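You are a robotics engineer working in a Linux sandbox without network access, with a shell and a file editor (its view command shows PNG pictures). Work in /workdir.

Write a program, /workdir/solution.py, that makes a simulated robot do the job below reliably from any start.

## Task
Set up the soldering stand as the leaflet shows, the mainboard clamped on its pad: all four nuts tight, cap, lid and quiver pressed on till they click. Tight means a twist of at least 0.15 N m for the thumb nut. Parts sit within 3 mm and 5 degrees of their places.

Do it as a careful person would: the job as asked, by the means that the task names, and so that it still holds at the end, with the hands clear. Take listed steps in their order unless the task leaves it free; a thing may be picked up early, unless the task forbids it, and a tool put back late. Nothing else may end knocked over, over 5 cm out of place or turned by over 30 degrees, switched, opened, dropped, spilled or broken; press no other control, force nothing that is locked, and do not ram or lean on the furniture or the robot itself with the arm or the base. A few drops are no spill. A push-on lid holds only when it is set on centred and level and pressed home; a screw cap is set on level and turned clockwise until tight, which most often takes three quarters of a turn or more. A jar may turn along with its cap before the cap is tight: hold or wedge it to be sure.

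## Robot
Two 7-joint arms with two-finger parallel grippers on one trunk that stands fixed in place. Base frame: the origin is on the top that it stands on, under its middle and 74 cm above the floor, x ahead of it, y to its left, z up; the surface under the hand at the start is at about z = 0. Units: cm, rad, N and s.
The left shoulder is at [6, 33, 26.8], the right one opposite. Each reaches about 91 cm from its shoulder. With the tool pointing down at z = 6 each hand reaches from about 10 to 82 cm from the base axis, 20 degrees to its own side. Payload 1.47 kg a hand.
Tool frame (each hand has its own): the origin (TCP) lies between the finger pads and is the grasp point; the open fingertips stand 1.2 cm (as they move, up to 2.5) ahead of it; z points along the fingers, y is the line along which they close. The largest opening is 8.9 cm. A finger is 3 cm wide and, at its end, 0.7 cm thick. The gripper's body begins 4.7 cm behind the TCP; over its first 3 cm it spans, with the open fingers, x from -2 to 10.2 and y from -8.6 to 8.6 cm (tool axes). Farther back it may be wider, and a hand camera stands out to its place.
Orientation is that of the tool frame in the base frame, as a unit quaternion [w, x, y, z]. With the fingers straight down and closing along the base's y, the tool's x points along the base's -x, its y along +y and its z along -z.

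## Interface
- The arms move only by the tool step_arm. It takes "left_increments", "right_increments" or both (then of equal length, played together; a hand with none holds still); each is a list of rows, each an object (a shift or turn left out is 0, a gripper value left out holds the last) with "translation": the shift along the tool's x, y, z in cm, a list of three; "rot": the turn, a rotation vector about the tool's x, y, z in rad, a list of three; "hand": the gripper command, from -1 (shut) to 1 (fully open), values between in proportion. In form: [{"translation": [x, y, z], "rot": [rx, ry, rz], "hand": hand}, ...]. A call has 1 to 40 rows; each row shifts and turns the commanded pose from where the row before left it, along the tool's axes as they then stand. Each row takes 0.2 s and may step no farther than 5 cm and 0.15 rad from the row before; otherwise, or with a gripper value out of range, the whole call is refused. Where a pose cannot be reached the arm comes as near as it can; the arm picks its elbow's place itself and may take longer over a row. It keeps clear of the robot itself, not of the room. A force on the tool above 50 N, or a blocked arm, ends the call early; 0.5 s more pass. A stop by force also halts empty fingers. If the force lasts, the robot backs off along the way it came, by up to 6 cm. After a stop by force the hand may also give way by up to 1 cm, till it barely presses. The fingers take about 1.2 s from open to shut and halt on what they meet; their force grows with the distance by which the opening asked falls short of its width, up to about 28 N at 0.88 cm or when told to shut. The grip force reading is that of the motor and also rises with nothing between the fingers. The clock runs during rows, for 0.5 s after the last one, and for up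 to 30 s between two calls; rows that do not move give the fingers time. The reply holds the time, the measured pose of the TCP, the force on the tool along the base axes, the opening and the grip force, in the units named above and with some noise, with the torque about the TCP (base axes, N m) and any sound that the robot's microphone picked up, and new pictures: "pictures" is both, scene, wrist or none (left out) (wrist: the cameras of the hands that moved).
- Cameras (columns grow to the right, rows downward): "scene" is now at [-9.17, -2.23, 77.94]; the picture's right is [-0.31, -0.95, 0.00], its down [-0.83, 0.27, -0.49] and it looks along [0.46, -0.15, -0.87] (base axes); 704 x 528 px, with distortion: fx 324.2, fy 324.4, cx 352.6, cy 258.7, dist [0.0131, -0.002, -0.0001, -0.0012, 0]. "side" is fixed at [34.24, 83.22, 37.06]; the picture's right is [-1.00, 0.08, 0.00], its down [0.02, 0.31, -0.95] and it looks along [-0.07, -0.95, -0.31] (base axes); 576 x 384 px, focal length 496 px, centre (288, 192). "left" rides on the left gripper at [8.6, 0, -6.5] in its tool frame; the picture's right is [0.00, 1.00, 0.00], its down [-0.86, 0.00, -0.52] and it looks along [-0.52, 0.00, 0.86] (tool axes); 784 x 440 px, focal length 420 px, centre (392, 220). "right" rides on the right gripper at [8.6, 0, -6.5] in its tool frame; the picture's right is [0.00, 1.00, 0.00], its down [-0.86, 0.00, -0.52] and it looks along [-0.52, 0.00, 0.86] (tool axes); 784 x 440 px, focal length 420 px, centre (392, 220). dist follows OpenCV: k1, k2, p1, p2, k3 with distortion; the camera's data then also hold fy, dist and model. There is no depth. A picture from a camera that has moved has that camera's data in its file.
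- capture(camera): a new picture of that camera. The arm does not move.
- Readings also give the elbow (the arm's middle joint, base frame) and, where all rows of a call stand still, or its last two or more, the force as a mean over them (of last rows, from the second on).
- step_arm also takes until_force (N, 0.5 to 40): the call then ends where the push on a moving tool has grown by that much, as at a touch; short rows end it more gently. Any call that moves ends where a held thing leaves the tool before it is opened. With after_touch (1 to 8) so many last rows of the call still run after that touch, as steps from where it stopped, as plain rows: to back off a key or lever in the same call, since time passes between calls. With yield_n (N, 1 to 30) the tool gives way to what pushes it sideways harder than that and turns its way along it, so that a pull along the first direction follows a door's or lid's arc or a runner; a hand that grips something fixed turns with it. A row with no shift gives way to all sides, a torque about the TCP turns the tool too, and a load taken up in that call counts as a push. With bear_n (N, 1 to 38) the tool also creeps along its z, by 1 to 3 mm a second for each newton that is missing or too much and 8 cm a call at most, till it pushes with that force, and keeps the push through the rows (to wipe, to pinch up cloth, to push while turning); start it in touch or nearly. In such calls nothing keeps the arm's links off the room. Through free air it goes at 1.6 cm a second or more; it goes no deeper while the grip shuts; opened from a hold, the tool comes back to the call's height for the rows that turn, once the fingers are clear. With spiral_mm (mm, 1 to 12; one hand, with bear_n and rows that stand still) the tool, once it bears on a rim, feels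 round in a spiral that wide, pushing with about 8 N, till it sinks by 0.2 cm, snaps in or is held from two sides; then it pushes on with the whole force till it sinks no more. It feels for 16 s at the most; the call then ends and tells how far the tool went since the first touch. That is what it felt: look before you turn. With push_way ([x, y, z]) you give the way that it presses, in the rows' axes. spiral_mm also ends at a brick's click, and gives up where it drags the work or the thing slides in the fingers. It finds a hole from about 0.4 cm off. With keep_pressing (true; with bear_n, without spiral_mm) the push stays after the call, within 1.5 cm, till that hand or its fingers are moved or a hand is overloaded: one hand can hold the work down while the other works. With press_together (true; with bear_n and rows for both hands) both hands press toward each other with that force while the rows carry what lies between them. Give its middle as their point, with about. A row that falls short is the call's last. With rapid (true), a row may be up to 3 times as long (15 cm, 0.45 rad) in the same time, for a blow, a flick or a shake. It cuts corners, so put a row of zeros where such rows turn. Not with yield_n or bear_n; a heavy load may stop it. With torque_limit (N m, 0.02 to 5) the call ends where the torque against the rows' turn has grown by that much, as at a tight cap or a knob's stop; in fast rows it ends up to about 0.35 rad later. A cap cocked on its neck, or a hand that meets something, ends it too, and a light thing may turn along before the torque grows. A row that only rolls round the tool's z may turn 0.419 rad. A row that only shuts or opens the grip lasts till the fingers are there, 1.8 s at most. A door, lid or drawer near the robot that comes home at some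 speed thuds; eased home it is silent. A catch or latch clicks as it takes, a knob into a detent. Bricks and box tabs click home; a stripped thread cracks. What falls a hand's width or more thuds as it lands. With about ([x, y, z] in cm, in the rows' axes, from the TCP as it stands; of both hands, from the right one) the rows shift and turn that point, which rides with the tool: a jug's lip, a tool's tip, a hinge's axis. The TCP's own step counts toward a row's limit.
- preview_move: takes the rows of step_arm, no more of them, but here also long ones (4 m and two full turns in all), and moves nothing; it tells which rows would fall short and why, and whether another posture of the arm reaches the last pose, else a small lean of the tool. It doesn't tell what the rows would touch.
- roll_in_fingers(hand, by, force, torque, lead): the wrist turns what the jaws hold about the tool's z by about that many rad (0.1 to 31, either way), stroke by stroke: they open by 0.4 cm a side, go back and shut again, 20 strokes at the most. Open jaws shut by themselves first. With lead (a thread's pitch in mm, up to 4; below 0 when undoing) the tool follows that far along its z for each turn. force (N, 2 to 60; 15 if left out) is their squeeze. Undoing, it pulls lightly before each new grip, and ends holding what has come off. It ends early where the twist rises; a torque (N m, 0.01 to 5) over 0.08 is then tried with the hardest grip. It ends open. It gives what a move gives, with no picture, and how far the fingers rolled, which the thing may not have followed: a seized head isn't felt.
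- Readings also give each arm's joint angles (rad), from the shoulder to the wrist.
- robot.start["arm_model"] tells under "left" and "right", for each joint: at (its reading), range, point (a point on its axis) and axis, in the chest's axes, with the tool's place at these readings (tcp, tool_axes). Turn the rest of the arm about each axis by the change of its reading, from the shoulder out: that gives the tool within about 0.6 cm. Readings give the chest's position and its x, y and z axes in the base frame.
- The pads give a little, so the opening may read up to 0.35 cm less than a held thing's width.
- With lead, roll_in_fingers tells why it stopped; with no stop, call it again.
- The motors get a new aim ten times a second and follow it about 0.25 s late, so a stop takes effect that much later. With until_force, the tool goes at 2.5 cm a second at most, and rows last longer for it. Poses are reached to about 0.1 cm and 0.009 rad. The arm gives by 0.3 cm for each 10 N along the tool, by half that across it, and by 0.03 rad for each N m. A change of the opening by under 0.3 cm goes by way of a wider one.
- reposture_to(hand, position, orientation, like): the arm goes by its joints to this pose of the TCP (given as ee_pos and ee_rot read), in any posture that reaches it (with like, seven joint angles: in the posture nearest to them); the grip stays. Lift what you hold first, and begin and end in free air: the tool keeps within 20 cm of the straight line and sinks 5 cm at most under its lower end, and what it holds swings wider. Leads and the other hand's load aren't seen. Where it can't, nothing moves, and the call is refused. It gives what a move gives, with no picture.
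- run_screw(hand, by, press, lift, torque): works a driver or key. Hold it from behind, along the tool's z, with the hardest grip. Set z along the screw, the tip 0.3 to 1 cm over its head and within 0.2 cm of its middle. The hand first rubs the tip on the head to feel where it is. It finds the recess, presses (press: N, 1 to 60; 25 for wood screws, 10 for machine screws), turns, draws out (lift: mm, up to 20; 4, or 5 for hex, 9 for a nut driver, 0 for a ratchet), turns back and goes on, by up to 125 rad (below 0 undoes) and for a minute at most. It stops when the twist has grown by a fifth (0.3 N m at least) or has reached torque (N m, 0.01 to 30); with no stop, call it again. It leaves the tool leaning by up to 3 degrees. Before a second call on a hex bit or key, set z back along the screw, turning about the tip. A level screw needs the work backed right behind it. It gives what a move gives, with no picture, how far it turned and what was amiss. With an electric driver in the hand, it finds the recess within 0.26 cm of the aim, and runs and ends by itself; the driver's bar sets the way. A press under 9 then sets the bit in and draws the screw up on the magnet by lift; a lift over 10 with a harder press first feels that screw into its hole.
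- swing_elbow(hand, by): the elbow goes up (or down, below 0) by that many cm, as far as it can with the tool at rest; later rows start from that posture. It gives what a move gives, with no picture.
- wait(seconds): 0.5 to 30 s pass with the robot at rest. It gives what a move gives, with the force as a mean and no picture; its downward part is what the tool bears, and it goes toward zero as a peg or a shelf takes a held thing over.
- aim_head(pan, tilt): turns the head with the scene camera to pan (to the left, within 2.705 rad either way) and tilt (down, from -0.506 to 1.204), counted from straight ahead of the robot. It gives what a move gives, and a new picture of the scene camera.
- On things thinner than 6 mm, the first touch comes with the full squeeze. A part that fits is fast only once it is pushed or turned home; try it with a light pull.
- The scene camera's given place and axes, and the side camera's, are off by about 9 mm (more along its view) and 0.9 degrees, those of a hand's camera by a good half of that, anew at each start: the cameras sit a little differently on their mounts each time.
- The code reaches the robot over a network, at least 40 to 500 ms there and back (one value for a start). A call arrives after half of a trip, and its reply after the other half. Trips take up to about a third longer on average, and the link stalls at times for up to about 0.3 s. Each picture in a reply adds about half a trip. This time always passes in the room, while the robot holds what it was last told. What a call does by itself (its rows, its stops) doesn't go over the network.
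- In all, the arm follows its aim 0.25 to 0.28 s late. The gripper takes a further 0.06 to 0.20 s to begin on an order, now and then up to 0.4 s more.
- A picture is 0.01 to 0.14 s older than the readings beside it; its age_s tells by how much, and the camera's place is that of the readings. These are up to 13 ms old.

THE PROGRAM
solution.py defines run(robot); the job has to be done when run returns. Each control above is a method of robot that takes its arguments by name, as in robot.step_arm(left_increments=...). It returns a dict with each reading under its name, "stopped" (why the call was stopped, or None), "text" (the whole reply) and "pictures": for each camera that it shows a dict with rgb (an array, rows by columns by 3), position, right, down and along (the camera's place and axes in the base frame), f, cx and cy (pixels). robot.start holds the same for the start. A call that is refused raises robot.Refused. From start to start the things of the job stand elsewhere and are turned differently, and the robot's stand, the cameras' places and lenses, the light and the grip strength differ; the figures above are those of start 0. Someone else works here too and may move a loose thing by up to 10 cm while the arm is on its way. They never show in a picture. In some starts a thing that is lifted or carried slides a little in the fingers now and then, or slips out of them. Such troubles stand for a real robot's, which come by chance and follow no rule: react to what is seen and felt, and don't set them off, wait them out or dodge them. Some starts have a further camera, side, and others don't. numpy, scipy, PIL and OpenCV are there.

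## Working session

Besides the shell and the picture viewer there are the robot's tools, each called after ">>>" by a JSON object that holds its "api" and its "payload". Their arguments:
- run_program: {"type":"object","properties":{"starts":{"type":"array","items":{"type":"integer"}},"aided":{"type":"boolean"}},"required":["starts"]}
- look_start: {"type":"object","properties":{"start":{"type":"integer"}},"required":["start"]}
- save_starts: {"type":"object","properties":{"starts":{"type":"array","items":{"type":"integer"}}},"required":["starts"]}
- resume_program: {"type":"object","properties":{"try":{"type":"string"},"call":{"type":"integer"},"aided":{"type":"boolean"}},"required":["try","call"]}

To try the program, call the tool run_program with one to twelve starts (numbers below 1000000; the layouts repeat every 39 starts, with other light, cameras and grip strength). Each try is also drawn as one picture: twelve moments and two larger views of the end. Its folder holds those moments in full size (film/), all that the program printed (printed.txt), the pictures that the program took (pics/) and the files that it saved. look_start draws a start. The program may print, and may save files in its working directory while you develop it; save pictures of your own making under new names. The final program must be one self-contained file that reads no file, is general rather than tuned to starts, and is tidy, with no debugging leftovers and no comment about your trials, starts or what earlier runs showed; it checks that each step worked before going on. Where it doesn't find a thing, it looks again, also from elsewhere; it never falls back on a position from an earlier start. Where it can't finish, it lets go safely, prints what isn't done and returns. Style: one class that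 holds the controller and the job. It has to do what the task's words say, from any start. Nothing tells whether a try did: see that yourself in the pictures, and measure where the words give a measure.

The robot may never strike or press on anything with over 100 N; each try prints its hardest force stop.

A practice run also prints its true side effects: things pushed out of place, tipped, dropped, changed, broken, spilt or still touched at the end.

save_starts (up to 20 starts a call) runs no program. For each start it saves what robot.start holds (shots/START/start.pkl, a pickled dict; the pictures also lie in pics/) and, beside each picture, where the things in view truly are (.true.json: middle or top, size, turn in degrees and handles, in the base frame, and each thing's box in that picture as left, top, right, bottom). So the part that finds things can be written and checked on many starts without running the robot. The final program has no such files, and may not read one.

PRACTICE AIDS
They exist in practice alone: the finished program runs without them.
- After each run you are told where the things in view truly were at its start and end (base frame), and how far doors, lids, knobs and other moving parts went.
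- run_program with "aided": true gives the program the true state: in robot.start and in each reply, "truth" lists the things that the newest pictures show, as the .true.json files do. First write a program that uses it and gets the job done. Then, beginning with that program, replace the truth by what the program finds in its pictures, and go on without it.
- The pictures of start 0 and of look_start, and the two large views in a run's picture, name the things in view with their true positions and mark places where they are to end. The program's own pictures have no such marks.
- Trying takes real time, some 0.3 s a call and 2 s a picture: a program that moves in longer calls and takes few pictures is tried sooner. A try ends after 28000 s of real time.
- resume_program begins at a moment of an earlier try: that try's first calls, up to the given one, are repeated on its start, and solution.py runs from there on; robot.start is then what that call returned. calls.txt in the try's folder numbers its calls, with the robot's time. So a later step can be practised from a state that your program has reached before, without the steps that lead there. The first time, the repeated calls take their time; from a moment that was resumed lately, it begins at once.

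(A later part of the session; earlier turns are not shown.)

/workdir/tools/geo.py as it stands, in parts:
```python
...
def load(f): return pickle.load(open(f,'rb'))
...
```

```bash
cd /workdir; cat src/50_plan.py; cat src/40_survey.py
```

```text
    # --------------------------------------------------------- planning grasps

    @staticmethod
    def holds(kind, any_way):
        """Ways to hold a part, best first: their cost, the grip's width and the tool's pose in the part's frame."""
        found = []
        for rank, grip in enumerate(kind.grips):
            leans, offsets, reaches = grip.leans, grip.offsets, grip.reaches
            if any_way:
                leans, offsets = range(-180, 180, 10), {0.0, 0.7, -0.7, 1.1, -1.1, *offsets}
                reaches = sorted({*reaches, 0.4, 0.7} - {0.0}, reverse=True)
            for lean, offset, reach in product(leans, offsets, reaches):
                hold = (hand_down(UP * grip.height, grip.spin, np.radians(lean))
                        @ frame((-offset, 0, reach - fingertip(grip.width))))
                cost = 0.4 * abs(offset) + (1.5 if any_way else 4.5) * (reaches[0] - reach) + 0.15 * rank
                cost += 2.0 * (grip.width > OPEN - 1.0)
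                found.append((cost + (0 if any_way else 0.15 * leans.index(lean)), grip.width, hold))
        return sorted(found, key=lambda entry: entry[0])

    def pose_costs(self, poses, widths, solids, need=0.07):
        """What speaks against each tool pose: its slant and a lack of room for the hand; inf if there is none."""
        costs = np.full(len(poses), np.inf)
        slant = np.arccos(np.clip(-poses[:, 2, 2], -1, 1))
        fair = np.flatnonzero((slant < 1.33) & (np.abs(poses[:, 2, 1]) < 0.55) & (poses[:, 2, 0] > -0.6))
        for width, above in [*product(widths, [0.0]), *product([max(widths)], (2.0, HOVER))]:
            if len(fair):
                fair = fair[self.hand_gap(frame(above * UP) @ poses[fair], width, solids) > need]
        if len(fair):
            room = self.hand_gap(frame(0.3 * UP) @ poses[fair], max(widths), solids)
            costs[fair] = 1.5 * slant[fair] + 2 * np.abs(poses[fair, 2, 1]) + 4 * np.maximum(0, 0.4 - room)
        return costs

    def handiest(self, arm, poses, costs, lift, known):
        """The cheapest of some tool poses that the arm can take, coming from lift off it: its cost and index."""
        outward = poses[:, :2, 3] - self.chains[arm].points[0, :2]
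        costs = (costs + 3 * self.setbacks(arm, poses) + 0.15 * (1 - (poses[:, :2, 0] * unit(outward)).sum(1))
                 + 0.04 * np.maximum(0, np.linalg.norm(outward, axis=1) - 52))
        balls = HAND_BALLS[:, :3] @ poses[:, :3, :3].transpose(0, 2, 1) + poses[:, None, :3, 3]
        gaps = np.minimum(self.column_gap(balls, SELF_MARGINS[arm]), self.room_gap(balls)) - HAND_BALLS[:, 3]
        costs[gaps.min(1) < 0.3] = np.inf
        best = np.inf, None
        for k in np.argsort(costs):
            if costs[k] >= best[0]:
                break
            key = (arm, *np.round(poses[k, :3, 3] / 2.5), *np.round(poses[k, :3, :3].ravel() * 12))
            if key not in known:
                hover = shifted(poses[k], lift)
                known[key] = self.posture(arm, [self.overhead(arm, hover), hover, poses[k]])[1]
            if known[key] > 0.3:
                best = min(best, (costs[k] + 0.4 * max(0.0, 1.5 - known[key]), k))
        return best

    def put_costs(self, thing, seat, puts, width, need=0.07):
        """As pose_costs, for letting go of a thing in a seat or, with none, on the mat."""
        lifted = frame(UP * (seat.drop if seat else 0.2)) @ puts
        return self.pose_costs(lifted, (width, min(OPEN, width + 0.8)), self.obstacles(thing, puts[0, :3, 3]), need)

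    def lead_in(self, seat):
        """From where a part ends to where it is sighted before it goes there."""
        return UP * HOVER if seat is None else self.seat_pose(seat)[:3, 2] * (seat.entry + 1.5)

    def plan(self, thing, seat, goals, arms, any_way=False):
        """The best way to take a thing with one hand and put it down, or None.

        goals gives the poses it may end in, and their costs, for an arm and a way to hold it.
        """
        kind, best, known = thing.kind, None, {}
        starts = thing.pose @ kind.same
        here = self.obstacles(thing, self.middle(thing))
        for cost, width, hold in self.holds(kind, any_way):
            if best and cost >= best.cost - 0.3:
                break
            picks = starts @ hold
            openings = [(self.pose_costs(picks, (width, opening), here) + 0.5 * (width + 1.4 - opening), opening)
                        for opening in np.minimum(OPEN, (width + 1.4, width + 0.7))]
            pick_costs = np.min([costs for costs, _ in openings], axis=0)
            for rank, arm in enumerate(arms):
                least, limit = cost + 0.1 * rank, best.cost if best else np.inf
                if least + pick_costs.min() >= limit:
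                    continue
                pick_cost, i = self.handiest(arm, picks, pick_costs, UP * HOVER, known)
                if least + pick_cost >= limit:
                    continue
                for ends, extra in goals(arm, hold):
                    costs = extra + self.put_costs(thing, seat, ends @ hold, width)
                    put_cost, j = self.handiest(arm, ends @ hold, costs, self.lead_in(seat), known)
                    if least + pick_cost + put_cost < limit:
                        best = SimpleNamespace(cost=least + pick_cost + put_cost, arm=arm, seat=seat, width=width,
                                               opening=min(openings, key=lambda entry: entry[0][i])[1],
                                               start=starts[i], hold=hold, end=ends[j])
                        break
        return best

    def seat_pose(self, seat):
        return self.base.pose @ seat.pose

    def seat_poses(self, seat):
        return self.seat_pose(seat) @ spins(seat.kind.fold or 24)

    def hands_for(self, thing):
        return [arm for arm in self.arms_for(self.middle(thing)) if arm in self.calibrated]

    def plan_direct(self, thing, seat):
        return self.plan(thing, seat, lambda arm, hold: [(self.seat_poses(seat), 0.0)], self.hands_for(thing))

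    def best_end(self, thing, seat, arm, width, hold, need=0.07):
        """The cost of bringing a part, held in some way, into its seat, and how it is then turned."""
        ends = self.seat_poses(seat)
        costs = self.put_costs(thing, seat, ends @ hold, width, need)
        cost, best = self.handiest(arm, ends @ hold, costs, self.lead_in(seat), {})
        return cost, None if best is None else ends[best]

    def server(self, thing, seat):
        """The arm that can best put a part into its seat."""
        return min(self.hands_for(thing), key=lambda arm: min(
            cost + self.best_end(thing, seat, arm, width, hold)[0] for cost, width, hold in self.holds(thing.kind, False)[:12]))

    def free_spots(self, thing, arms):
        """Bare places on the mat that some arms reach with ease, best first."""
        room = np.minimum(ndimage.distance_transform_edt(self.mat) * 0.5,
                          distance_to(self.obstacles(thing), FLOOR))[::2, ::2].ravel()
        spots = FLOOR[::2, ::2].reshape(-1, 3)
        spans = np.array([np.linalg.norm(spots[:, :2] - self.chains[arm].points[0, :2], axis=1) for arm in arms])
        costs = np.maximum(0, np.abs(spans - 44) - 8).sum(0) + 5 * np.maximum(0, spans - 62).sum(0)
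        costs += 4 * np.maximum(0, thing.kind.size + 5.5 - room) + 0.05 * np.linalg.norm(spots - self.middle(thing), axis=1)
        apart = np.minimum(self.room_gap(spots), self.column_gap(spots))
        costs += 2 * np.maximum(0, 16 - apart) + np.maximum(0, 26 - apart)
        costs[(room < thing.kind.size + 1.2) | (spots[:, 0] < 12)] = np.inf
        kept = []
        for k in np.argsort(costs)[:1500]:
            if np.isfinite(costs[k]) and all(np.linalg.norm(spots[k] - spot) > 7 for spot in kept):
                kept.append(spots[k] + self.level * UP)
        return kept[:3]

    def plan_detour(self, thing, seat):
        """A way to stand a thing on the bare mat or, failing that, to lay it there on its side or as it lies."""
        kind, server = thing.kind, self.server(thing, seat)
        spots = {arm: self.free_spots(thing, (arm, server)) for arm in self.calibrated}

        def tipped(tilts):
            return lambda hold: [(frame(turn=np.radians(tilt) * hold[:3, 1]), cost) for tilt, cost in tilts]

        def goals(attitudes, arm, hold):
            rests, costs = zip(*attitudes(hold))
            rests = [shifted(rest, -np.r_[carry(rest, kind.middle)[:2], carry(rest, kind.hull)[:, 2].min()]) for rest in rests]
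            return [(np.concatenate([frame(spot) @ spins(12) @ rest for rest in rests]), np.repeat(costs, 12))
                    for spot in spots[arm]]

        upright = tipped([(tilt, abs(tilt) / 12) for tilt in (0, 10, -10, 20, -20) + (30, -30) * (kind is SPACER)])
        sideways = tipped([(90, 0.0), (-90, 0.0)])
        choices = [sideways] if kind is IRON or tilt_of(thing.pose) > 2.3 else [upright]
        for attitudes in choices + [lambda hold: [(thing.pose @ same, 0.0) for same in kind.same[::4]]]:
            plan = self.plan(thing, None, lambda arm, hold: goals(attitudes, arm, hold), self.hands_for(thing), True)
            if plan:
                return plan
        return None

    # ------------------------------------------------------------ looking round

    def obstacles(self, but=None, near=None):
        """Solids of all that stands on the bench, or of that near a point."""
        solids = joined([self.trays, self.racks, self.others(but, self.held)])
        if near is None:
            return solids
        size = np.hypot(np.linalg.norm(solids["half"], axis=1), solids["height"])
        return solids[np.linalg.norm(solids["pose"][:, :2, 3] - near[:2], axis=1) < size + 17]

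    def hand_gap(self, poses, width, solids):
        """For each tool pose, the least distance of the hand from the bench and from some solids."""
        poses = np.reshape(poses, (-1, 4, 4))
        points = hand_points(width) @ poses[:, :3, :3].transpose(0, 2, 1) + poses[:, None, :3, 3]
        return np.minimum(distance_to(solids, points), points[..., 2] - self.level).min(1)

    def setbacks(self, arm, poses):
        """For each tool pose, how often one much like it has not worked out."""
        counts = np.zeros(len(poses))
        for pose in (pose for whose, pose in self.shunned if whose == arm):
            alike = np.linalg.norm(poses[:, :3, :3] - pose[:3, :3], axis=(1, 2)) < 0.6
            counts += (np.linalg.norm(poses[:, :3, 3] - pose[:3, 3], axis=1) < 3.0) * np.where(alike, 1.0, 0.3)
        return counts

    def arms_for(self, point):
        """Both arms, first the one to which a point lies handier."""
        return sorted(ARMS, key=lambda arm: 7 * self.parked(arm)
                      + abs(np.linalg.norm(point[:2] - self.chains[arm].points[0, :2]) - 40))

    @staticmethod
    def aimed(point, yaw, lean, distance):
        """The tool pose whose camera looks at a point from a distance."""
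        pose = hand_down((0, 0, 0), yaw, lean)
        return shifted(pose, point - carry(pose @ CAMERA_MOUNT, (0, -0.06 * distance, distance)))

    def vantages(self, arm, point, distance, count, apart, leans=(0.0, 0.5, 0.9, -0.25), but=None):
        """Some poses that the arm can take to see a point from ways well apart."""
        outward = np.arctan2(*(point - self.chains[arm].points[0])[1::-1])
        solids, chosen = self.obstacles(but, point), []
        for lean, more in [(lean, more) for more in (0, 6, 14) for lean in leans]:
            for turn in (1.9, 4.4, 3.14, 0.9, 5.4, 2.5, 3.8, 1.4, 4.9, 0.4, 5.9):
                pose = self.aimed(point, outward + turn + np.pi, lean, distance + more)
                eye = (pose @ CAMERA_MOUNT)[:3, 3]
                if (all(apart(pose @ CAMERA_MOUNT, other @ CAMERA_MOUNT) for other in chosen)
                        and self.setbacks(arm, pose[None])[0] < 0.9
                        and self.on_bench(point + UP, eye) and ray_hits(solids, eye, point[None] + UP - eye).min(initial=9) > 0.9
                        and self.hand_gap([pose, self.overhead(arm, pose)], OPEN, self.obstacles(near=point)).min() > 2.0
                        and self.posture(arm, [self.overhead(arm, pose), pose])[1] > 0.8):
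                    chosen.append(pose)
                    if len(chosen) == count:
                        return chosen
        return chosen

    def views_from(self, arm, poses):
        if poses and self.width(arm) < OPEN - 0.5 and not len(self.load[arm]):
            self.rise(arm)
            self.grip(arm, OPEN)
        return [self.look(arm) for pose in poses if self.travel(arm, pose, pictures="wrist")]

    def views_on(self, point, but=None, distance=21.0):
        """Two close views of a point, or as many as can be had."""
        def apart(one, other):
            return one[:3, 2] @ other[:3, 2] < 0.82

        views = []
        for arm in self.arms_for(point):
            poses = self.vantages(arm, point, distance, 2, apart, but=but)
            views += self.views_from(arm, poses[:2 - len(views)])
            if len(views) == 2:
                break
        return views

    def sweep(self, aside=0.0):
        """Pictures straight down from high up, along the whole workplace."""
        views = []
        for y in self.room.right + np.linspace(18, BENCH_WIDTH - 4, 7):
            point = np.array([self.room.back - 41 + aside, y, 0.0])
            for arm in self.arms_for(point) if abs(y) > 15 else [ARMS[int(y < 0)], ARMS[int(y >= 0)]]:
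                got = self.views_from(arm, [self.aimed(point, np.pi / 2, CAMERA_LEAN, 46.0)])
                views += got
                if got:
                    break
        return views

    def map_mat(self, views):
        """Let the hand cameras' view of the mat, and so of the room, replace the head's."""
        seen, mat = np.zeros((2, *self.mat.shape), bool)
        for view in views:
            shows = self.visible(view, FLOOR.reshape(-1, 3)).reshape(mat.shape)
            seen |= shows
            mat |= shows & (self.likeness(self.sample(view.colours, self.pixels(view, FLOOR)), "mat") > 0.5)
        self.mat = np.where(seen, ndimage.binary_opening(mat, np.ones((3, 3))), self.mat)
        self.room = self.room_from(self.mat)

    def calibrate(self, arm):
        """Find how a hand's camera sits on its mount, from pictures of the base taken at many angles."""
        def apart(one, other):
            return np.linalg.norm(turn_of(one @ inverse(other))) > 0.85

        middle = self.middle(self.base)
        poses = self.vantages(arm, middle, 23.0, 4, apart, leans=(0.0, 0.3))
        poses += self.vantages(arm, middle, 25.0, 6 - len(poses), apart, leans=(1.0, 0.7))
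        outward = np.arctan2(*(middle - self.chains[arm].points[0])[1::-1])
        poses.sort(key=lambda pose: (np.arctan2(pose[1, 0], pose[0, 0]) - outward + np.pi) % (2 * np.pi))
        return self.solve_mount(self.views_from(arm, poses))

    def solve_mount(self, views):
        pose, loose = self.base.pose, (self.base.pose, np.eye(4), np.array([0, 0, 10, 2e4, 2e4, 0]))
        fits = [self.fit(BASE, pose, [view], reaches=(1.8, 1.4, 1.0, 0.6, 0.4, 0.2, 0.1), prior=loose) for view in views]
        matches = [self.match(BASE, own, view, NOTHING, 0.1) for view, (own, met) in zip(views, fits) if met > 0.45]
        self.note("calibration", [round(met, 2) for _, met in fits])
        if len(matches) < 3:
            return False
        for span in (60.0, 12.0, 4.0):
            for match in matches:
                match.span = span
            pose = self.adjust(BASE, pose, matches, calibrate=True)
        for reach in (0.3, 0.15, 0.1):
            pose = self.adjust(BASE, pose, [self.match(BASE, pose, view, NOTHING, reach) for view in views], calibrate=True)
        met = self.fit(BASE, pose, views, reaches=())[1]
        self.note(views[0].arm, "mount", self.mount[views[0].arm][:3, 3].round(2), turn_of(self.mount[views[0].arm]).round(4),
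                  "base", pose[:3, 3].round(3), turn_of(pose).round(4), round(met, 2))
        if met > 0.5:
            self.level = (pose[2, 3] + self.level * len(self.calibrated)) / (1 + len(self.calibrated))
            self.base.pose = laid_flat(pose, self.level)
            self.calibrated.add(views[0].arm)
        return met > 0.5

    def take_stock(self, views):
        """Find the trays and the parts in the views of a sweep."""
        for kind in KINDS[1:]:
            hidden = self.solids_of(self.things)
            for thing in self.find(kind, views, hidden, kind.count):
                if kind in TRAYS:
                    fits = [(*self.identify(tray, views, self.middle(thing), hidden), tray) for tray in TRAYS]
                    pose, _, tray = max(fits, key=lambda fit: fit[1])
                    self.trays = joined([self.trays, placed(tray.solids, laid_flat(pose, self.level))])
                else:
                    self.things.append(thing)
                    if thing.score > SURE and carry(thing.pose, kind.hull)[:, 2].min() > kind.lies - 0.4:
                        self.racks = joined([self.racks, placed(kind.rack, thing.pose)])

    def level_under(self, point):
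        """The height of the mat or the tray under a point."""
        return TRAY_TOP if distance_to(self.trays, np.r_[point[:2], self.level + TRAY_TOP / 2]) < 0 else 0.0

    def settled(self, kind, pose):
        """A fitted pose, laid flat where it is nearly so, and turned to show its tilt about its own y."""
        if kind.reversible and pose[2, 2] < 0:
            pose = pose @ kind.same[len(kind.same) // 2]
        for level in [self.level_under(pose[:3, 3])] + [kind.lies] * bool(len(kind.rack)):
            flat = laid_flat(pose, self.level + level - kind.hull[:, 2].min())
            rises = (carry(pose, kind.hull) - carry(flat, kind.hull))[:, 2]
            if np.ptp(rises) < 0.34 and abs(rises.mean()) < 0.25:
                return shifted(flat, (carry(pose, kind.middle) - carry(flat, kind.middle)) * [1, 1, 0])
        return pose if kind.fold else pose @ frame(turn=UP * np.arctan2(pose[2, 1], pose[2, 0]))

    def others(self, *things):
        return self.solids_of(other for other in self.things if all(other is not thing for thing in things))

    def dressed_base(self):
        """The base's kind, with what is seated on it hiding its paint and its edges."""
        worn = placed(self.solids_of(thing for thing in self.things if thing.seat), inverse(self.base.pose))
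        worn["paint"], worn["skip"] = "", "S"
        return SimpleNamespace(**dict(vars(BASE), solids=joined([BASE.solids, worn])))

    def forget(self, thing):
        self.things = [other for other in self.things if other is not thing]

    def relocate(self, thing, pose):
        """Note a thing's new pose; the base takes along what is seated on it."""
        for other in self.things if thing is self.base else ():
            if other.seat:
                other.pose = pose @ inverse(thing.pose) @ other.pose
        thing.pose = pose

    def locate(self, thing):
        """Look closely at where a thing should be, and round about; tells whether it was found."""
        kind, pose, hidden = self.dressed_base(), thing.pose, NOTHING
        if thing is not self.base:
            kind, hidden = thing.kind, self.solids_of(other for other in self.things if other is not thing
                                                      and (other.seen or other.score > max(SURE, thing.score)))
        for _ in range(2):
            middle = carry(pose, kind.middle)
            views = self.views_on(middle, thing, max(21.0, 2.2 * kind.size))
            pose, thing.score = self.identify(kind, views, middle, hidden, known=pose)
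            self.note("locate", kind.name, pose[:3, 3].round(2), round(np.degrees(tilt_of(pose))), round(thing.score, 2))
            if thing.score > SURE:
                self.relocate(thing, self.settled(kind, pose))
                thing.seen, own = True, self.solids_of([thing])
                self.things = [other for other in self.things if other is thing or other is self.base or other.seat
                               or (distance_to(own, carry(other.pose, other.kind.cores)) < 0).mean(1).max() < 0.2]
                return True
            nearby = self.find(kind, views, hidden, 1)
            if not nearby or nearby[0].score < SURE - 0.1:
                break
            pose = nearby[0].pose
        return False

    def check_neighbours(self, thing):
        """Look closely at what seems to be in a thing's way, and forget what is not there."""
        for other in list(self.things):
            near = np.linalg.norm(self.middle(other) - self.middle(thing)) < thing.kind.size + other.kind.size + 5
            if near and other is not thing and other is not self.base and not other.seat and not self.locate(other):
                self.forget(other)

    def find_base(self):
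        """Look for the base where it was, or else all over the workplace."""
        if self.locate(self.base):
            return True
        for aside in SWEEPS:
            for found in self.find(self.dressed_base(), self.sweep(aside), NOTHING, 1):
                self.relocate(self.base, found.pose)
                if self.locate(self.base):
                    return True
        return False

    def seek(self, seat):
        """A loose part for a seat, looked at closely; None if several sweeps show none."""
        kind, place = seat.kind, self.seat_pose(seat)[:3, 3]
        for aside in (None, *SWEEPS):
            if aside is None:
                guesses = [thing for thing in self.things if thing.kind is kind and thing.seat is None]
            else:
                sure = self.solids_of(thing for thing in self.things if thing.seat or thing.score > SURE + 0.1)
                guesses = self.find(kind, self.sweep(aside), sure, 4)
            for thing in sorted(guesses, key=lambda thing: 0.2 * thing.misses - thing.score
                                - 9 * (np.linalg.norm(thing.pose[:3, 3] - place) < kind.size + 2)):
                self.forget(thing)
                if self.locate(thing):
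                    self.things.append(thing)
                    return thing
        return None
```

```bash
cd /workdir; sed -n 150,302p src/10_parts.py; cat src/90_dev.py; cat tools/t_roll.py
```

```text
SOFTNESS = dict(red=0.06, blue=0.06, cool=0.04, light=0.2, glint=0.2)
PAINTS = {
    "mat": [dict(red=(-0.1, 0.09), blue=(-0.12, 0.1), light=(-0.8, 0.5))],
    "white": [dict(red=(0.11, 0.36), blue=(-0.05, 0.24), light=(0.25, 9))],
    "slate": [dict(red=(0.07, 0.3), blue=(0.08, 0.35), cool=(-0.05, 0.2), light=(-0.8, 0.5))],
    "grey": [dict(red=(0.09, 0.26), cool=(-0.1, 0.1), light=(-0.25, 0.5))],
    "black": [dict(red=(-0.1, 0.45), blue=(-0.22, 0.3), light=(-9, -0.7)),
              dict(red=(0.1, 0.3), blue=(0.06, 0.25), light=(-9, -0.25))],
    "board": [dict(red=(-2, 0.6), blue=(0.08, 2), cool=(-0.09, 2), light=(-9, 0.4)), dict(light=(-9, -0.4))],
    "red": [dict(red=(0.7, 9), blue=(-0.5, 0.3))],
    "orange": [dict(red=(0.38, 9), blue=(-9, -0.08))],
    "gold": [dict(red=(0.25, 0.7), blue=(-9, -0.22)), dict(red=(0.11, 0.4), blue=(-9, 0.16), light=(0.45, 9), glint=(0.55, 9))],
    "yellow": [dict(red=(0.12, 0.43), blue=(-9, -0.55), light=(-0.4, 9))],
    "blue": [dict(red=(-9, 0.12), blue=(0.35, 9))],
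    "green": [dict(red=(-9, -0.22), blue=(-9, -0.1))],
}
BASE_TOP, TRAY_TOP = 1.0, 0.5
STUDS = [(-1.5 + x, y) for x in (-2.8, 2.8) for y in (-4.0, 4.0)]
STUD_TOP = 3.25
SPINDLE, TIN_WELL, POT_WELL = (-11.035, 3.248), (-11.0, -3.8), (6.8, 3.4)
WIPER_WELL, QUIVER_WELL = (7.0, -4.0), (12.2, 3.0)
QUIVER_TUBE = frame((0, 0.59, 1.65), (np.radians(25), 0, 0))


Grip = namedtuple("Grip", "width height reaches spin leans offsets",
                  defaults=(0.0, (0, 10, -10, 20, -20, 30), (0.0, 0.7, -0.7)))
Grip.__doc__ = """How a part is held: across a width, at a height on its axis, the fingertips reaching so far
past that point; the fingers' turn about the axis, leans (degrees) and sideways offsets to choose from."""


def kind(name, solids, area, fold=0, count=1, tips=(0,), lies=0.25, grips=(), reversible=False, rack=(), drawn=(),
         play=0.0):
    """A kind of thing, made of solids in its own frame; the first bears the paint it is found by.

    area is that of this paint from above, fold how often the thing looks the same in a
    turn about its z (0 if round), tips are the ways it may have tipped over (degrees
    about x, or about x and y), lies is the height of the tray or rack it lies on, and
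    play how far it may lean over in its seat.
    """
    solids = joined(solids)
    hull = rims(solids, 0.4, every=True)[:, 0]
    middle = carry(solids["pose"][0], UP * solids["height"][0] / 2)
    size = np.linalg.norm(hull - middle, axis=1).max()
    spacing = np.clip(size / 12, 0.12, 0.55)
    rests = []
    for tip in tips:
        tipped = frame(turn=np.radians(np.r_[tip, 0, 0][:3]))
        step = 10 if fold or size > 5 else 360 if abs(tipped[2, 2]) > 0.99 else 24
        for yaw in np.radians(np.arange(0, 360 / max(fold, 1), step)):
            rest = frame(turn=yaw * UP) @ tipped
            rests.append(shifted(rest, -UP * carry(rest, hull)[:, 2].min()))
    bulky = [one for k, one in enumerate(solids) if k == 0 or (one["height"] > 0.3 and one["half"].min() > 0.5)]
    cores = np.array([carry(one["pose"], spins(8)[:, :3, 0] * [*np.maximum(0.6 * one["half"], (one["half"] + one["hole"]) / 2), 0]
                            + UP * one["height"] / 2) for one in bulky])
    same = spins(fold or 24)
    if reversible:
        same = np.concatenate([same, same @ frame(UP * hull[:, 2].max(), (np.pi, 0, 0))])
    return SimpleNamespace(name=name, solids=solids, area=area, fold=fold, count=count, lies=lies, grips=grips, play=play,
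                           reversible=reversible, rack=joined(rack), hull=hull, cores=cores, middle=middle, size=size,
                           spacing=spacing, rests=rests, same=same, rims=np.concatenate([rims(solids, spacing), *drawn]),
                           paints=[paint for paint in dict.fromkeys(solids["paint"]) if paint])


def wall(place, height, half, thick):
    return solid(*place, BASE_TOP, BASE_TOP + height, half, np.subtract(half, thick), "slate", "BbS", 1)


BASE = kind("base", [
    solid(0, 0, 0, BASE_TOP, (14.5, 7), paint="slate", skip="S"),
    wall((-1.5, 0), 0.25, (4.45, 3.15), 0.15), wall(TIN_WELL, 0.5, 2.3, 0.23), wall(POT_WELL, 0.5, 2.8, 0.345),
    wall(WIPER_WELL, 0.48, (2.46, 1.865), 0.165), wall(QUIVER_WELL, 0.57, (1.7, 1.7), 0.235),
    solid(*SPINDLE, BASE_TOP, 4.0, 0.83, skip="B", shade=1), solid(*SPINDLE, 4.0, 4.7, 0.43, skip="B", shade=1),
    *[solid(*stud, BASE_TOP, STUD_TOP, 0.3, skip="BT", shade=1) for stud in STUDS]], area=410, fold=1, lies=0.0)
TRAYS = [kind("tray", [solid(0, 0, 0, TRAY_TOP, (14, half), paint="white", skip="BS", shade=1)],
              area=500, fold=2, count=2, lies=0.0) for half in (9.5, 10.0)]
PAD = kind("pad", [
    solid(0, 0, 0, 0.73, (4.19, 2.9), paint="red", skip="S"),
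    *[solid(x, 0, 0.73, 0.98, (0.255, 1.96), paint="red", skip="TBS") for x in (-3.52, 3.52)],
    *[solid(x, y, 0.73, 0.98, (0.85, 0.19), paint="red", skip="TBS") for x in (-2.31, 2.31) for y in (-2.6, 2.6)]],
    area=50, fold=2, grips=[Grip(5.8, 0.6, (0.38, 0.27, 0.15), offsets=(0.0, 0.7, -0.7, 1.5, -1.5, 2.3, -2.3)),
                            Grip(8.38, 0.6, (0.3,), np.pi / 2, (0,), (0.0,))])
BOARD_EDGE = [(-3.06, 2.07), (2.8, 1.97), (2.79, 2.23), (3.14, 2.23), (2.89, -1.64), (2.46, -1.8), (2.4, -2.13),
              (-1.0, -2.09), (-1.11, -1.37), (-1.68, -1.37), (-1.72, -1.85), (-2.64, -1.83), (-2.72, -1.42),
              (-3.12, -1.37), (-3.1, -0.92), (-2.96, -0.85)]
BOARD = kind("mainboard", [
    solid(0, 0, -0.22, -0.12, (2.95, 2.0), paint="board", skip="TBS"),
    solid(-0.136, -0.66, -0.12, -0.118, (0.376, 0.376), skip="BS", shade=1),
    solid(-0.6, 0.71, -0.12, 0.03, (0.556, 0.565), skip="BS"), solid(-1.92, 0.58, -0.12, 0.035, (0.655, 0.765), skip="BS"),
    solid(1.1, -1.74, -0.12, 0.21, (0.35, 0.575), skip="BS"), solid(0.79, 1.73, -0.12, 0.175, (0.6, 0.235), skip="BS")],
    area=24, fold=1, lies=1.3, grips=[Grip(4.3, -0.15, (0.5, 0.35, -0.02), spin, (0, 10, -10, 20, -20, 30, -30, 40), (0.0, 0.7, -0.7, 1.2, -1.2))
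                                     for spin in (0, np.pi)],
    rack=[solid(0, 0, -1.0, -0.22, (2.0, 1.2))], drawn=[outline_of(BOARD_EDGE, -0.12, 0.25)])
BAR = kind("bar", [
    solid(0, 0, 0, 0.5, (0.68, 5.0), paint="grey", skip="S"),
    *[solid(0, y, 0.48, 0.5, 0.38, skip="BS", shade=-1) for y in (-4, 4)]],
    area=14, fold=2, count=2, lies=1.3, reversible=True, grips=[Grip(1.36, 0.25, (0.45, 0.15), np.pi / 2)],
    rack=[solid(0, y, -0.8, 0, (3.5, 0.4)) for y in (-2.1, 2.1)])
SPACER = kind("spacer", [solid(0, 0, 0, 1.045, 0.695, 0.355, "black", "b", (0, 1))],
              area=1.8, count=4, tips=(0, 90), reversible=True, grips=[Grip(1.4, 0.6, (0.35, 0.15), offsets=(0.0, 0.9, -0.9))])
NUT = kind("nut", [
    solid(0, 0, 0.4, 1.3, 1.08, 0.31, "gold", "b", (0, 1)), solid(0, 0, 0, 0.4, 0.65, 0.31, "gold", "Tt")],
    area=3.8, count=4, tips=(0, 40, 90, 180), grips=[Grip(2.16, 0.85, (0.55, 0.25), 0.0, (0,), (0.0,))])
TIN = kind("tin", [
    solid(0, 0, 1.0, 1.69, 1.87, paint="orange"), solid(0, 0, 0, 1.0, 1.81, paint="orange", skip="T"),
    solid(0, 0, 1.68, 1.692, 1.61, 0, "white", "BS", 1)], area=12, tips=(0, 90), grips=[Grip(3.74, 1.3, (0.6, 0.4))])
REEL = kind("reel", [
    solid(0, 0, 2.53, 2.68, 2.62, 0.96, "blue", "bB"), solid(0, 0, 0, 0.15, 2.62, 0.96, "blue", "tbT"),
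    solid(0, 0, 0.15, 2.53, 2.27, 0.96, skip="TBtb")],
    area=22, tips=(0, 90), reversible=True, grips=[Grip(5.24, 1.6, (1.2, 0.7, 0.2))])
CAP = kind("cap", [solid(0, 0, 0, 1.19, 1.28, paint="black")],
           area=5.8, tips=(0, 90), grips=[Grip(2.56, 0.7, (0.45, 0.2))])
WIPER = kind("wiper", [solid(0, 0, 0, 1.3, (2.18, 1.585), paint="yellow")], area=15.5, fold=2,
             grips=[Grip(3.2, 1.0, (0.35, 0.25)), Grip(4.4, 1.0, (0.35, 0.25), np.pi / 2)])
POT = kind("pot", [
    solid(0, 0, 1.9, 2.2, 1.9, paint="gold", skip="TBS"), solid(0, 0, 0, 2.1, 2.39, 1.93, skip="tb"),
    solid(0, 0, 2.1, 2.8, 2.16, 1.93, skip="Bb")], area=10, grips=[Grip(4.8, 1.5, (0.7, 0.4))])
LID = kind("lid", [
    solid(0, 0, 0, 1.0, 2.495, 2.2, "black", "tb"), solid(0, 0, 0.7, 0.75, 2.3, 1.3, "black", "TBSb"),
    solid(0, 0, 0.75, 1.0, 2.3, 1.53, "black", "TBSb")], area=19, tips=(0, 180), grips=[Grip(4.99, 0.6, (0.4, 0.2))])
QUIVER = kind("quiver", [
    solid(0, 0, 0, 1.74, (1.375, 1.375), paint="black"), solid(0, 0, -0.4, 5.6, 0.95, 0.57, skip="Bb", pose=QUIVER_TUBE)],
    area=4, fold=1, tips=(0, 79, -90, -113, (0, 93), (0, -93)),
    grips=[Grip(1.9, 3.3, (1.1, 0.6), spin) for spin in (-np.pi / 2, np.pi / 2)]
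    + [Grip(2.75, 1.3, (0.5, 0.3), spin) for spin in (0, np.pi, -np.pi / 2, np.pi / 2)])
IRON = kind("iron", [
    solid(0, 0, 5.2, 16.6, 0.755, paint="green", skip="T"), solid(0, 0, 16.6, 17.2, 0.6, paint="green", skip="BS"),
    solid(0, 0, 0.9, 5.2, 0.19, skip="TB"), solid(0, 0, 0, 0.9, 0.08, skip="TBS")], area=18, tips=(90,), lies=1.35,
    grips=[Grip(1.5, 11.4, (0.6, 0.3, 0.1), 0.0, (-35, -42, -50, -60, -75, -90, 60, 75), (0.0,))],
    rack=[solid(0, 0, z - 0.5, z + 0.5, 1.4) for z in (8.05, 14.8)], play=0.7)
# The order in which they are looked for: what is found hides its own pixels from the later ones.
KINDS = [BASE, TRAYS[0], PAD, REEL, WIPER, IRON, TIN, POT, BOARD, BAR, LID, CAP, NUT, SPACER, QUIVER]

Seat = namedtuple("Seat", "kind pose entry drop fix", defaults=(0.0, None))
Seat.__doc__ = """A part's place on the base: how far above it the part begins to go in, from how far
above it may be let go, and what fastens it."""
# A nut runs down its stud by so many rad, at this pitch (mm), and is tightened to this torque (N m).
NUT_RUN, NUT_PITCH, NUT_TORQUE = 38.0, 1.0, 0.25
QUIVER_SEAT = frame((*QUIVER_WELL, BASE_TOP))
SEATS = [
    Seat(PAD, frame((-1.5, 0, BASE_TOP)), 0.25, 0.12),
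    Seat(BOARD, frame((-1.5, 0, 1.97)), 0.75, 0.75),
    *[Seat(SPACER, frame((*stud, BASE_TOP)), STUD_TOP - BASE_TOP, 0.9) for stud in STUDS],
    *[Seat(BAR, frame((x, 0, 2.05)), STUD_TOP - 2.05, 0.5) for x, _ in STUDS[::2]],
    *[Seat(NUT, frame((*stud, 2.55)), STUD_TOP - 2.55, fix="screw") for stud in STUDS],
    Seat(TIN, frame((*TIN_WELL, BASE_TOP)), 0.48),
    Seat(REEL, frame((*SPINDLE, BASE_TOP)), 3.7),
    Seat(CAP, frame((*SPINDLE, 4.06)), 0.65, fix="click"),
    Seat(WIPER, frame((*WIPER_WELL, BASE_TOP)), 0.46),
    Seat(POT, frame((*POT_WELL, BASE_TOP)), 0.5),
    Seat(LID, frame((*POT_WELL, 3.21)), 0.6, fix="click"),
    Seat(QUIVER, QUIVER_SEAT, 0.6, fix="click"),
    Seat(IRON, QUIVER_SEAT @ QUIVER_TUBE @ frame((0, 0, 0.25)), 5.35, 0.3),
]

    def note(self, *a):
        print(round(self.now['t'], 1), f'#{_N[0]}', *a, flush=True)


import json as _json, sys as _sys, pickle as _pickle, base64 as _b64, zlib as _zlib
_LOG = []
_N = [0]
_TEXTS = []
_look = SolderingStand.look
def _dev_look(self, arm):
    view = _look(self, arm)
    _LOG.append(dict(arm=arm, width=self.width(arm), position=list(map(float, self.now['pictures'][arm]['position'])), t=self.now['t'], call=_N[0],
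                     tag=getattr(self, 'tag', ''), caller=_sys._getframe(1).f_code.co_name))
    _json.dump(_LOG, open('looks.json', 'w'))
    return view
SolderingStand.look = _dev_look
_order = SolderingStand.order
def _stack():
    import traceback
    return [f.name for f in traceback.extract_stack()][::-1]
def _dev_order(self, control, **k):
    r = _order(self, control, **k)
    refused = str(r['stopped']).startswith('refused')
    _N[0] += not refused
    arm = k.get('hand') or ('left' if 'left_increments' in k else 'right')
    rows = k.get(arm + '_increments', [])
    who = '<'.join(n for n in _stack() if n not in ('play', 'move', '_dev_order', '_stack', '<genexpr>', '<listcomp>', '_dev_look'))[:28]
    opts = {a: b for a, b in k.items() if a not in ('left_increments', 'right_increments', 'position', 'orientation', 'like', 'hand', 'push_way', 'pictures')}
    extra = [l for l in r['text'].split('\n') if not l.startswith(('t:', 'left_', 'right_', 'chest', 'head pan', 'stopped in', 'left joints', 'right joints'))]
    if refused: extra = []
    if control == 'reposture_to':
        q = self.joints(arm)
        if refused or np.abs(q - k['like']).max() > .1:
            extra.append(f"q{q.round(2).tolist()} LIKE{np.round(k['like'], 2).tolist()} pos{np.round(k['position'], 1).tolist()} other{self.joints(self.other(arm)).round(2).tolist()}")
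            self.note('POSTURE', r['stopped'], *extra)
    elif r['stopped'] and 'as much as was asked' not in r['stopped'] and 'sank' not in r['stopped'] and 'twist' not in r['stopped'] or 'reach' in r['text'] or r.get('heard') not in (None, 'snap'):
        self.note('ODD', control, who, r['stopped'], *extra)
    with open('log.txt', 'a') as f:
        f.write(f"#{_N[0]} t{r['t']:.1f} {control} {arm[0]} n{len(rows)} {who} {opts} -> {np.round(self.pose(arm)[:3, 3], 2).tolist()} F{r[arm + '_wrist_force']} w{r[arm + '_width']} g{r[arm + '_gripper_force']} q{self.joints(arm).round(2).tolist()} | {str(r['stopped']).split('; the commanded')[0].replace('stopped in ', '').replace('the force on the tool changed by as much as was asked', 'TOUCH')} | {' / '.join(extra)[:600]}\n")
    if r['t'] > getattr(self, 'cap', 1e9): raise TimeoutError
    return r
SolderingStand.order = _dev_order
_KEEP = ('mat', 'mount', 'tint', 'trays', 'racks', 'offset', 'calibrated', 'skyline', 'shunned', 'level', 'fallen', 'standoffs')
def _dump(s, name):
    _pickle.dump(dict({k: getattr(s, k) for k in _KEEP}, room=s.room.__dict__, call=_N[0],
                      things=[dict(t.__dict__, kind=t.kind.name, seat=None if t.seat is None else [x is t.seat for x in SEATS].index(True)) for t in s.things]), open(name, 'wb'))
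def _restore(s, st):
    for k in _KEEP: setattr(s, k, st.get(k, getattr(s, k)))
    s.room = SimpleNamespace(**st['room']); _N[0] = st['call']
    s.things = [SimpleNamespace(**dict({'misses': 0, 'shifted': False, 'seen': t['seat'] is not None or t['kind'] == 'base', 'fast': False, 'rolled': 0.}, **t) | dict(kind={k.name: k for k in KINDS}[t['kind']], seat=None if t['seat'] is None else SEATS[t['seat']])) for t in st['things']]
    s.base = s.things[0]
np.set_printoptions(suppress=True, linewidth=200)
def _which(robot, starts):
    return min(starts, key=lambda n: np.abs(np.subtract(starts[n], robot.start['left_ee_pos'] + robot.start['right_ee_pos'])).sum())
from vis import *
s,L,view=replay('015_start124','state8.pkl');print(s.chains['right'].limits.round(2).tolist())
def sim(arm,q,turn,step=.2):
    q=np.array(q);pose=s.tool_at(arm,q);out=[]
    for a in np.arange(step,abs(turn)+.01,step):
        q2=s.solve(arm,pose@frame(turn=UP*a*np.sign(turn)),q)
        if q2 is None: out.append(f'none at {a:.1f}');break
        q=q2
    print(q.round(2),round(s.clearance(arm,q,True),1),out)
sim('right',[0.13,-0.57,0.75,3.04,0.66,0.64,2.28],-2.4)
sim('left',[0.23,0.63,1.02,2.1,-0.76,0.85,-2.8],-2.2)
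sim('left',[0.23,0.63,1.02,2.1,-0.76,0.85,-2.8],2.2)
for t in (.4,1,2,-1,-2,-3): sim('right',[1.03,-.96,-1.01,3.09,-1.0,.99,.72],t)
```

```bash
cd /workdir; grep -h "=====\|FAILED\|RESULT\|FELL" runs/015_start135/printed.txt | tail -12; python3 tools/lg.py 015_start135 1750 2600 "." 110 | cut -c1-190
```

```text
1019.6 #307 ===== 10 nut
1309.3 #353 ===== 11 nut
1554.3 #386 ===== 12 tin
1603.8 #409 ===== 13 reel
1652.1 #429 ===== 14 cap
1705.2 #455 ===== 15 wiper
1757.8 #479 ===== 16 pot
1809.8 #502 ===== 17 lid
2109.0 #619 FAILED 17 lid
2109.0 #619 ===== 18 quiver
2157.9 #637 ===== 19 iron
2558.8 #754 RESULT TIME CAP at 19 iron failed [17]
1752#476  short [.07 -.03 .53] [.0,.2,.6] T
1754#477  short [-.07 -.05 .02] [-1.2,-1.0,1.6] T
1758#479 follow wiper [-.01 -.07 .] .005 .83
1758#479 ===== 16 pot
1776#486 locate pot [32.34 -45.42 .56] 0 .93
1776#486 plan pot right direct .0 [. . 3.08] lean 0 slants [0,0] to [25.9 -22.9 1.] 0 
1782#489 follow pot [-.01 .02 .] .0 .89
1790#492 hold pot [-.06 . 1.09] change [-.04 . -.] [. -.004 -.] .87
1795#494 POSTURE refused: it found no way there; nothing moved q[-.28,-.51,.42,2.96,.39,.67,-.25] LIKE[-.2,-.84,.88,3.03,.81,.92,-.64] pos[26.0,-22.9,7.5]
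1800#497 hold pot [-.05 . 1.07] change [.01 . -.02] [. . -.] .89
1800#497 follow base [-.14 -.02 -.02] .004 .59
1804#499  short [.04 -.02 .48] [.3,-.7,-.1] T
1807#500  short [.06 -.04 -.01] [.1,1.6,.7] T
1810#502 follow pot [.05 .01 -.] -.0 .9
1810#502 ===== 17 lid
1831#511 POSTURE refused: it found no way there; nothing moved q[.94,-.89,.1,1.89,1.25,2.34,-1.15] LIKE[1.99,-1.13,-.23,1.53,1.13,3.06,-2.21] pos[10.8,55.9,56.5]
1846#517 locate lid [.66 -24.57 -.19] 0 .84
1846#517 plan lid right detour 2.9 [1.4 . 2.57] lean 30 slants [30,30] to [46. -62. .] 0 
1852#518 POSTURE refused: it found no way there; nothing moved q[1.0,-.04,.22,2.48,.27,1.58,-2.92] LIKE[1.67,-.82,.16,2.55,.06,2.04,-1.16] pos[2.4,-24.7,28.3]
1872#527 locate lid [.76 -24.49 .09] 0 .82
1872#527 plan lid left detour 5.08 [-1.66 . 2.06] lean 70 slants [70,70] to [44. 16. .] 0 
1882#529 POSTURE refused: it found no way there; nothing moved q[.9,-.57,.51,2.17,-.53,1.6,-1.63] LIKE[.48,-.86,.5,1.19,-.51,3.05,-1.6] pos[-8.3,37.0,59.7]
1895#535 locate lid [.75 -24.49 .07] 0 .82
1895#535 plan lid right detour 5.63 [-1.62 . 2.35] lean 60 slants [60,60] to [46. -62. .] 0 
1901#536 POSTURE refused: it found no way there; nothing moved q[1.46,.38,.44,1.85,-.5,.97,-1.39] LIKE[1.27,-.36,.09,2.32,-.38,1.25,-1.68] pos[21.4,.0,26.5]
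1903#537 ODD rise<park<travel<seize<attem None left hand out of reach,approached as far as the arm can: row 2 (row 2: the arm would meet the other arm; short by .8 cm and .0 rad)
1919#543 ODD approach<travel<seize<attemp None right hand out of reach,approached as far as the arm can: row 4 (row 4: the arm would meet the robot's body; short by 1.2 cm and .0 rad)
1941#554 locate lid [.75 -24.49 .05] 0 .82
1941#554 plan lid right detour 6.81 [1.4 . 2.57] lean 30 slants [30,30] to [46. -62. .] 0 
1947#555 POSTURE refused: it found no way there; nothing moved q[1.54,.36,.34,1.88,-.46,.95,-1.41] LIKE[1.52,.04,.13,2.08,-.35,.97,-1.44] pos[7.8,-16.3,21.2]
1949#556 ODD rise<park<travel<seize<attem None left hand out of reach,approached as far as the arm can: row 2 (row 2: the arm would meet the other arm; short by .5 cm and .0 rad)
1956#558 POSTURE refused: it found no way there; nothing moved q[-.05,-.5,.02,1.65,.01,2.0,2.72] LIKE[1.53,-1.17,-.08,2.54,-.06,2.19,.41] pos[8.1,-29.2,31.7]
1972#565 locate lid [.8 -24.5 .02] 0 .83
1972#565 plan lid left detour 8.1 [-1.66 . 2.06] lean 70 slants [70,70] to [44. 16. .] 0 
1993#572 ODD approach<travel<seize<attemp None left hand out of reach,approached as far as the arm can: row 4 (row 4: the arm would meet the robot's body; short by 2.5 cm and .0 rad)
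2025#586 locate lid [.76 -24.5 .07] 0 .82
2025#586 plan lid right detour 9.53 [-1.62 . 2.35] lean 60 slants [60,60] to [46. -62. .] 0 
2031#587 POSTURE refused: it found no way there; nothing moved q[1.54,.36,.34,1.88,-.46,.94,-1.42] LIKE[1.52,.04,.12,2.08,-.34,.97,-1.45] pos[8.0,-16.4,21.2]
2033#588 ODD rise<park<travel<seize<attem None left hand out of reach,approached as far as the arm can: row 3 (row 3: the arm would meet the other arm; short by 2.9 cm and .0 rad)
2035#589 POSTURE stopped (left hand): the arm was blocked (arm near the other arm)
2045#595 ODD approach<travel<seize<attemp None right hand out of reach,approached as far as the arm can: row 4 (row 4: the arm would meet the robot's body; short by 1.3 cm and .0 rad) hardes
2068#605 locate lid [.75 -24.51 .05] 0 .83
2068#605 plan lid right detour 10.71 [1.4 . 2.57] lean 30 slants [30,30] to [46. -62. .] 0 
2074#606 POSTURE refused: it found no way there; nothing moved q[1.54,.38,.34,1.86,-.46,.96,-1.4] LIKE[1.33,-.37,.01,2.33,-.35,1.24,-1.7] pos[20.9,-.2,26.3]
2076#607 ODD rise<park<travel<seize<attem None left hand out of reach,approached as far as the arm can: row 2 (row 2: the arm would meet the other arm; short by .6 cm and .0 rad) hardest pre
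2076#607 POSTURE refused: it found no way there; nothing moved q[1.53,.28,.38,1.83,-.41,1.07,-1.44] LIKE[1.16,-.05,.28,1.8,-.34,1.41,-1.63] pos[19.4,-11.9,34.1]
2097#616 locate lid [.75 -24.49 .06] 0 .83
2097#616 plan lid left detour 11.08 [-1.66 . 2.06] lean 70 slants [70,70] to [44. 16. .] 0 
2109#619 POSTURE None hardest press of base,trunk or arm so far: 33 N stops so far: 2 q[1.23,-.81,-.23,1.18,-.67,2.78,.55] LIKE[1.82,-.84,-.08,1.02,-.56,3.06,1.31] pos[16.0,47.3,60.1]
2109#619 POSTURE refused: it found no way there; nothing moved q[1.23,-.81,-.23,1.18,-.67,2.78,.55] LIKE[2.75,.03,-.37,.29,-.78,3.06,1.46] pos[4.2,22.5,66.1]
2109#619 FAILED 17 lid
2109#619 ===== 18 quiver
2127#624 locate quiver [14.94 -51.02 .59] 0 .82
2127#624 plan quiver right direct .49 [. -. 4.72] lean 0 slants [0,0] to [25.6 -28.4 1.] 0 
2136#627 follow quiver [-.05 -. .] -.013 .81
2143#630 hold quiver [.02 . 3.88] change [-.02 . -.] [. .001 .001] .63
2150#633 hold quiver [.02 -. 3.87] change [. -. -.01] [-. . .003] .63
2150#633 follow base [-. .02 .01] .0 .54
2155#635  short [-.08 -.03 .] [-.6,.6,-1.6] T
2158#637 follow quiver [-.06 -.03 .] .004 .82
2158#637 ===== 19 iron
2172#643 locate iron [35.35 -52.27 2.04] 90 .78
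2172#643 plan iron right direct 2.36 [8.73 . 9.25] lean 50 slants [40,25] to [26. -28.3 2.9] 25 
2172#643 POSTURE refused: it found no way there; nothing moved q[-.91,-.7,.0,2.82,.01,1.03,1.78] LIKE[-1.67,-.92,.33,3.09,1.09,1.16,-2.04] pos[22.7,-52.2,14.0]
2186#647 locate iron [35.35 -52.25 2.09] 90 .78
2186#647 plan iron right direct 4.15 [-11.01 . 4.87] lean 75 slants [15,50] to [26. -28.3 2.9] 25 
2191#650 follow iron [.01 -.05 -.] .0 .82
2198#653 hold iron [-.47 . 2.03] change [-.02 . -.] [-. -.001 -.] .79
2210#657 hold iron [-.48 -. 2.06] change [-. -.01 .03] [.001 .006 .002] .81
2210#657 follow base [.01 .06 .02] -.003 .68
2219#659 ODD lower<insert<bring_in<attemp stopped in row 31 (right T
2219#659  short [-.02 .08 .11] [.0,.0,1.1] T
2223#661 follow iron [.23 -.39 -.] -.015 .33
2223#661 follow base [. -.05 .02] .002 .65
2223#661 follow iron [-.02 .4 -.] .0 .35
2223#661 follow base [. -. .01] .0 .66
2236#667 examine iron [.21 .15 -.03] 4.3 .27
2248#671 locate iron [27.47 -29.2 2.36] 91 .5
2267#677 locate iron [23.57 -28.81 1.81] 90 .61
2267#677 plan iron
2310#685 locate lid [.76 -24.49 .06] 0 .87
2326#690 POSTURE None hardest press of base,trunk or arm so far: 33 N stops so far: 2 q[-.1,-.11,-1.46,1.33,-.44,2.43,-.06] LIKE[1.85,-1.49,.36,1.29,.56,2.56,-1.99] pos[-5.3,60.9,48.5]
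2340#697 locate quiver [25.56 -28.41 2.77] 78 .76
2360#703 locate iron [23.85 -28.73 2.27] 94 .69
2360#703 plan iron right detour 6.97 [-5. . -8.29] lean 160 slants [67,70] to [43.6 -55.6 .8] 90 
2383#708 ODD approach<travel<seize<attemp None right hand out of reach,approached as far as the arm can: row 7 (row 7: the arm would meet the robot's body; short by 1.1 cm and .0 rad) hardes
2388#710 POSTURE refused: it found no way there; nothing moved q[-1.12,.7,1.4,1.92,-.15,2.51,-2.12] LIKE[-.92,-.04,1.02,1.62,-.11,3.06,-2.28] pos[20.8,-31.6,54.1]
2412#718 locate iron [23.83 -28.69 2.49] 95 .71
2412#718 plan iron right detour 9.32 [-5. . -8.29] lean 160 slants [65,70] to [43.6 -55.6 .8] 90 
2430#722 ODD approach<travel<seize<attemp None right hand out of reach,approached as far as the arm can: row 7 (row 7: the arm would meet the robot's body; short by 1.1 cm and .0 rad) hardes
2456#730 locate iron [23.78 -28.6 2.65] 96 .71
2456#730 plan iron left detour 7.1 [-5. . -8.29] lean 160 slants [65,70] to [40.6 29.4 .8] 90 
2474#732 ODD approach<travel<seize<attemp None left hand out of reach,approached as far as the arm can: row 7 (row 7: the arm would meet the robot's body; short by 2.0 cm and .0 rad) hardest
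2490#738 locate iron [23.76 -28.61 2.65] 96 .72
2490#738 plan iron right detour 8.67 [-5. . -8.29] lean 160 slants [65,70] to [43.6 -55.6 .8] 90 
2506#742 ODD approach<travel<seize<attemp None right hand out of reach,approached as far as the arm can: row 7 (row 7: the arm would meet the robot's body; short by 1.9 cm and .0 rad) hardes
2530#749 locate iron [23.73 -28.59 2.69] 97 .72
2530#749 plan iron
2559#754 RESULT TIME CAP at 19 iron failed [17]
```

```bash
cd /workdir; python3 - <<'E'
import pickle
for k in (0,12,17):
    st=pickle.load(open(f'runs/015_start135/state{k}.pkl','rb'))
    print(k,[(t['kind'],t['pose'][:3,3].round(1).tolist(),round(t['score'],2)) for t in st['things'] if t['kind'] in('lid','cap','iron','quiver','base','pot')])
E
python3 tools/lg.py 015_start135 1809 1846 "." 20 | cut -c1-200; ls runs/015_start135 runs/015_start135/film | head -50; ls shots/18 shots/18/pics
```

```text
0 [('base', [22.2, -16.2, 0.0], np.float64(0.69)), ('iron', [35.4, -52.3, 2.2], np.float64(0.78)), ('pot', [32.4, -45.4, 0.6], np.float64(0.94)), ('lid', [0.7, -24.5, 0.1], np.float64(0.79)), ('cap', [9.1, -44.8, 0.1], np.float64(0.87)), ('quiver', [15.0, -51.0, 0.6], np.float64(0.78))]
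12 [('base', [22.2, -16.3, 0.0], np.float64(0.69)), ('iron', [35.4, -52.3, 2.2], np.float64(0.78)), ('pot', [32.4, -45.4, 0.6], np.float64(0.94)), ('lid', [0.7, -24.5, 0.1], np.float64(0.79)), ('cap', [9.1, -44.8, 0.1], np.float64(0.87)), ('quiver', [15.0, -51.0, 0.6], np.float64(0.78))]
17 [('base', [22.2, -16.3, 0.0], np.float64(0.69)), ('iron', [35.4, -52.3, 2.2], np.float64(0.78)), ('lid', [0.7, -24.5, 0.1], np.float64(0.79)), ('quiver', [15.0, -51.0, 0.6], np.float64(0.78)), ('cap', [25.1, -5.1, 4.1], np.float64(0.77)), ('pot', [25.8, -23.0, 1.0], np.float64(0.93))]
1810#502 follow pot [.05 .01 -.] -.0 .9
1810#502 ===== 17 lid
1831#511 POSTURE refused: it found no way there; nothing moved q[.94,-.89,.1,1.89,1.25,2.34,-1.15] LIKE[1.99,-1.13,-.23,1.53,1.13,3.06,-2.21] pos[10.8,55.9,56.5]
1846#517 locate lid [.66 -24.57 -.19] 0 .84
1846#517 plan lid right detour 2.9 [1.4 . 2.57] lean 30 slants [30,30] to [46. -62. .] 0 
runs/015_start135:
calls.txt
film
film.png
log.txt
looks.json
pics
printed.txt
solution.py
state0.pkl
state1.pkl
state10.pkl
state11.pkl
state12.pkl
state13.pkl
state14.pkl
state15.pkl
state16.pkl
state17.pkl
state18.pkl
state19.pkl
state2.pkl
state3.pkl
state4.pkl
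state5.pkl
state6.pkl
state7.pkl
state8.pkl
state9.pkl

runs/015_start135/film:
00_0s.png
01_46s.png
02_129s.png
03_188s.png
04_292s.png
05_453s.png
06_780s.png
07_1085s.png
08_1443s.png
09_1709s.png
10_2103s.png
11_2559s.png
shots/18:
pics
start.pkl

shots/18/pics:
000_left.json
000_left.png
000_left.true.json
000_right.json
000_right.png
000_right.true.json
000_scene.json
000_scene.png
000_scene.true.json
000_side.json
000_side.png
000_side.true.json
```

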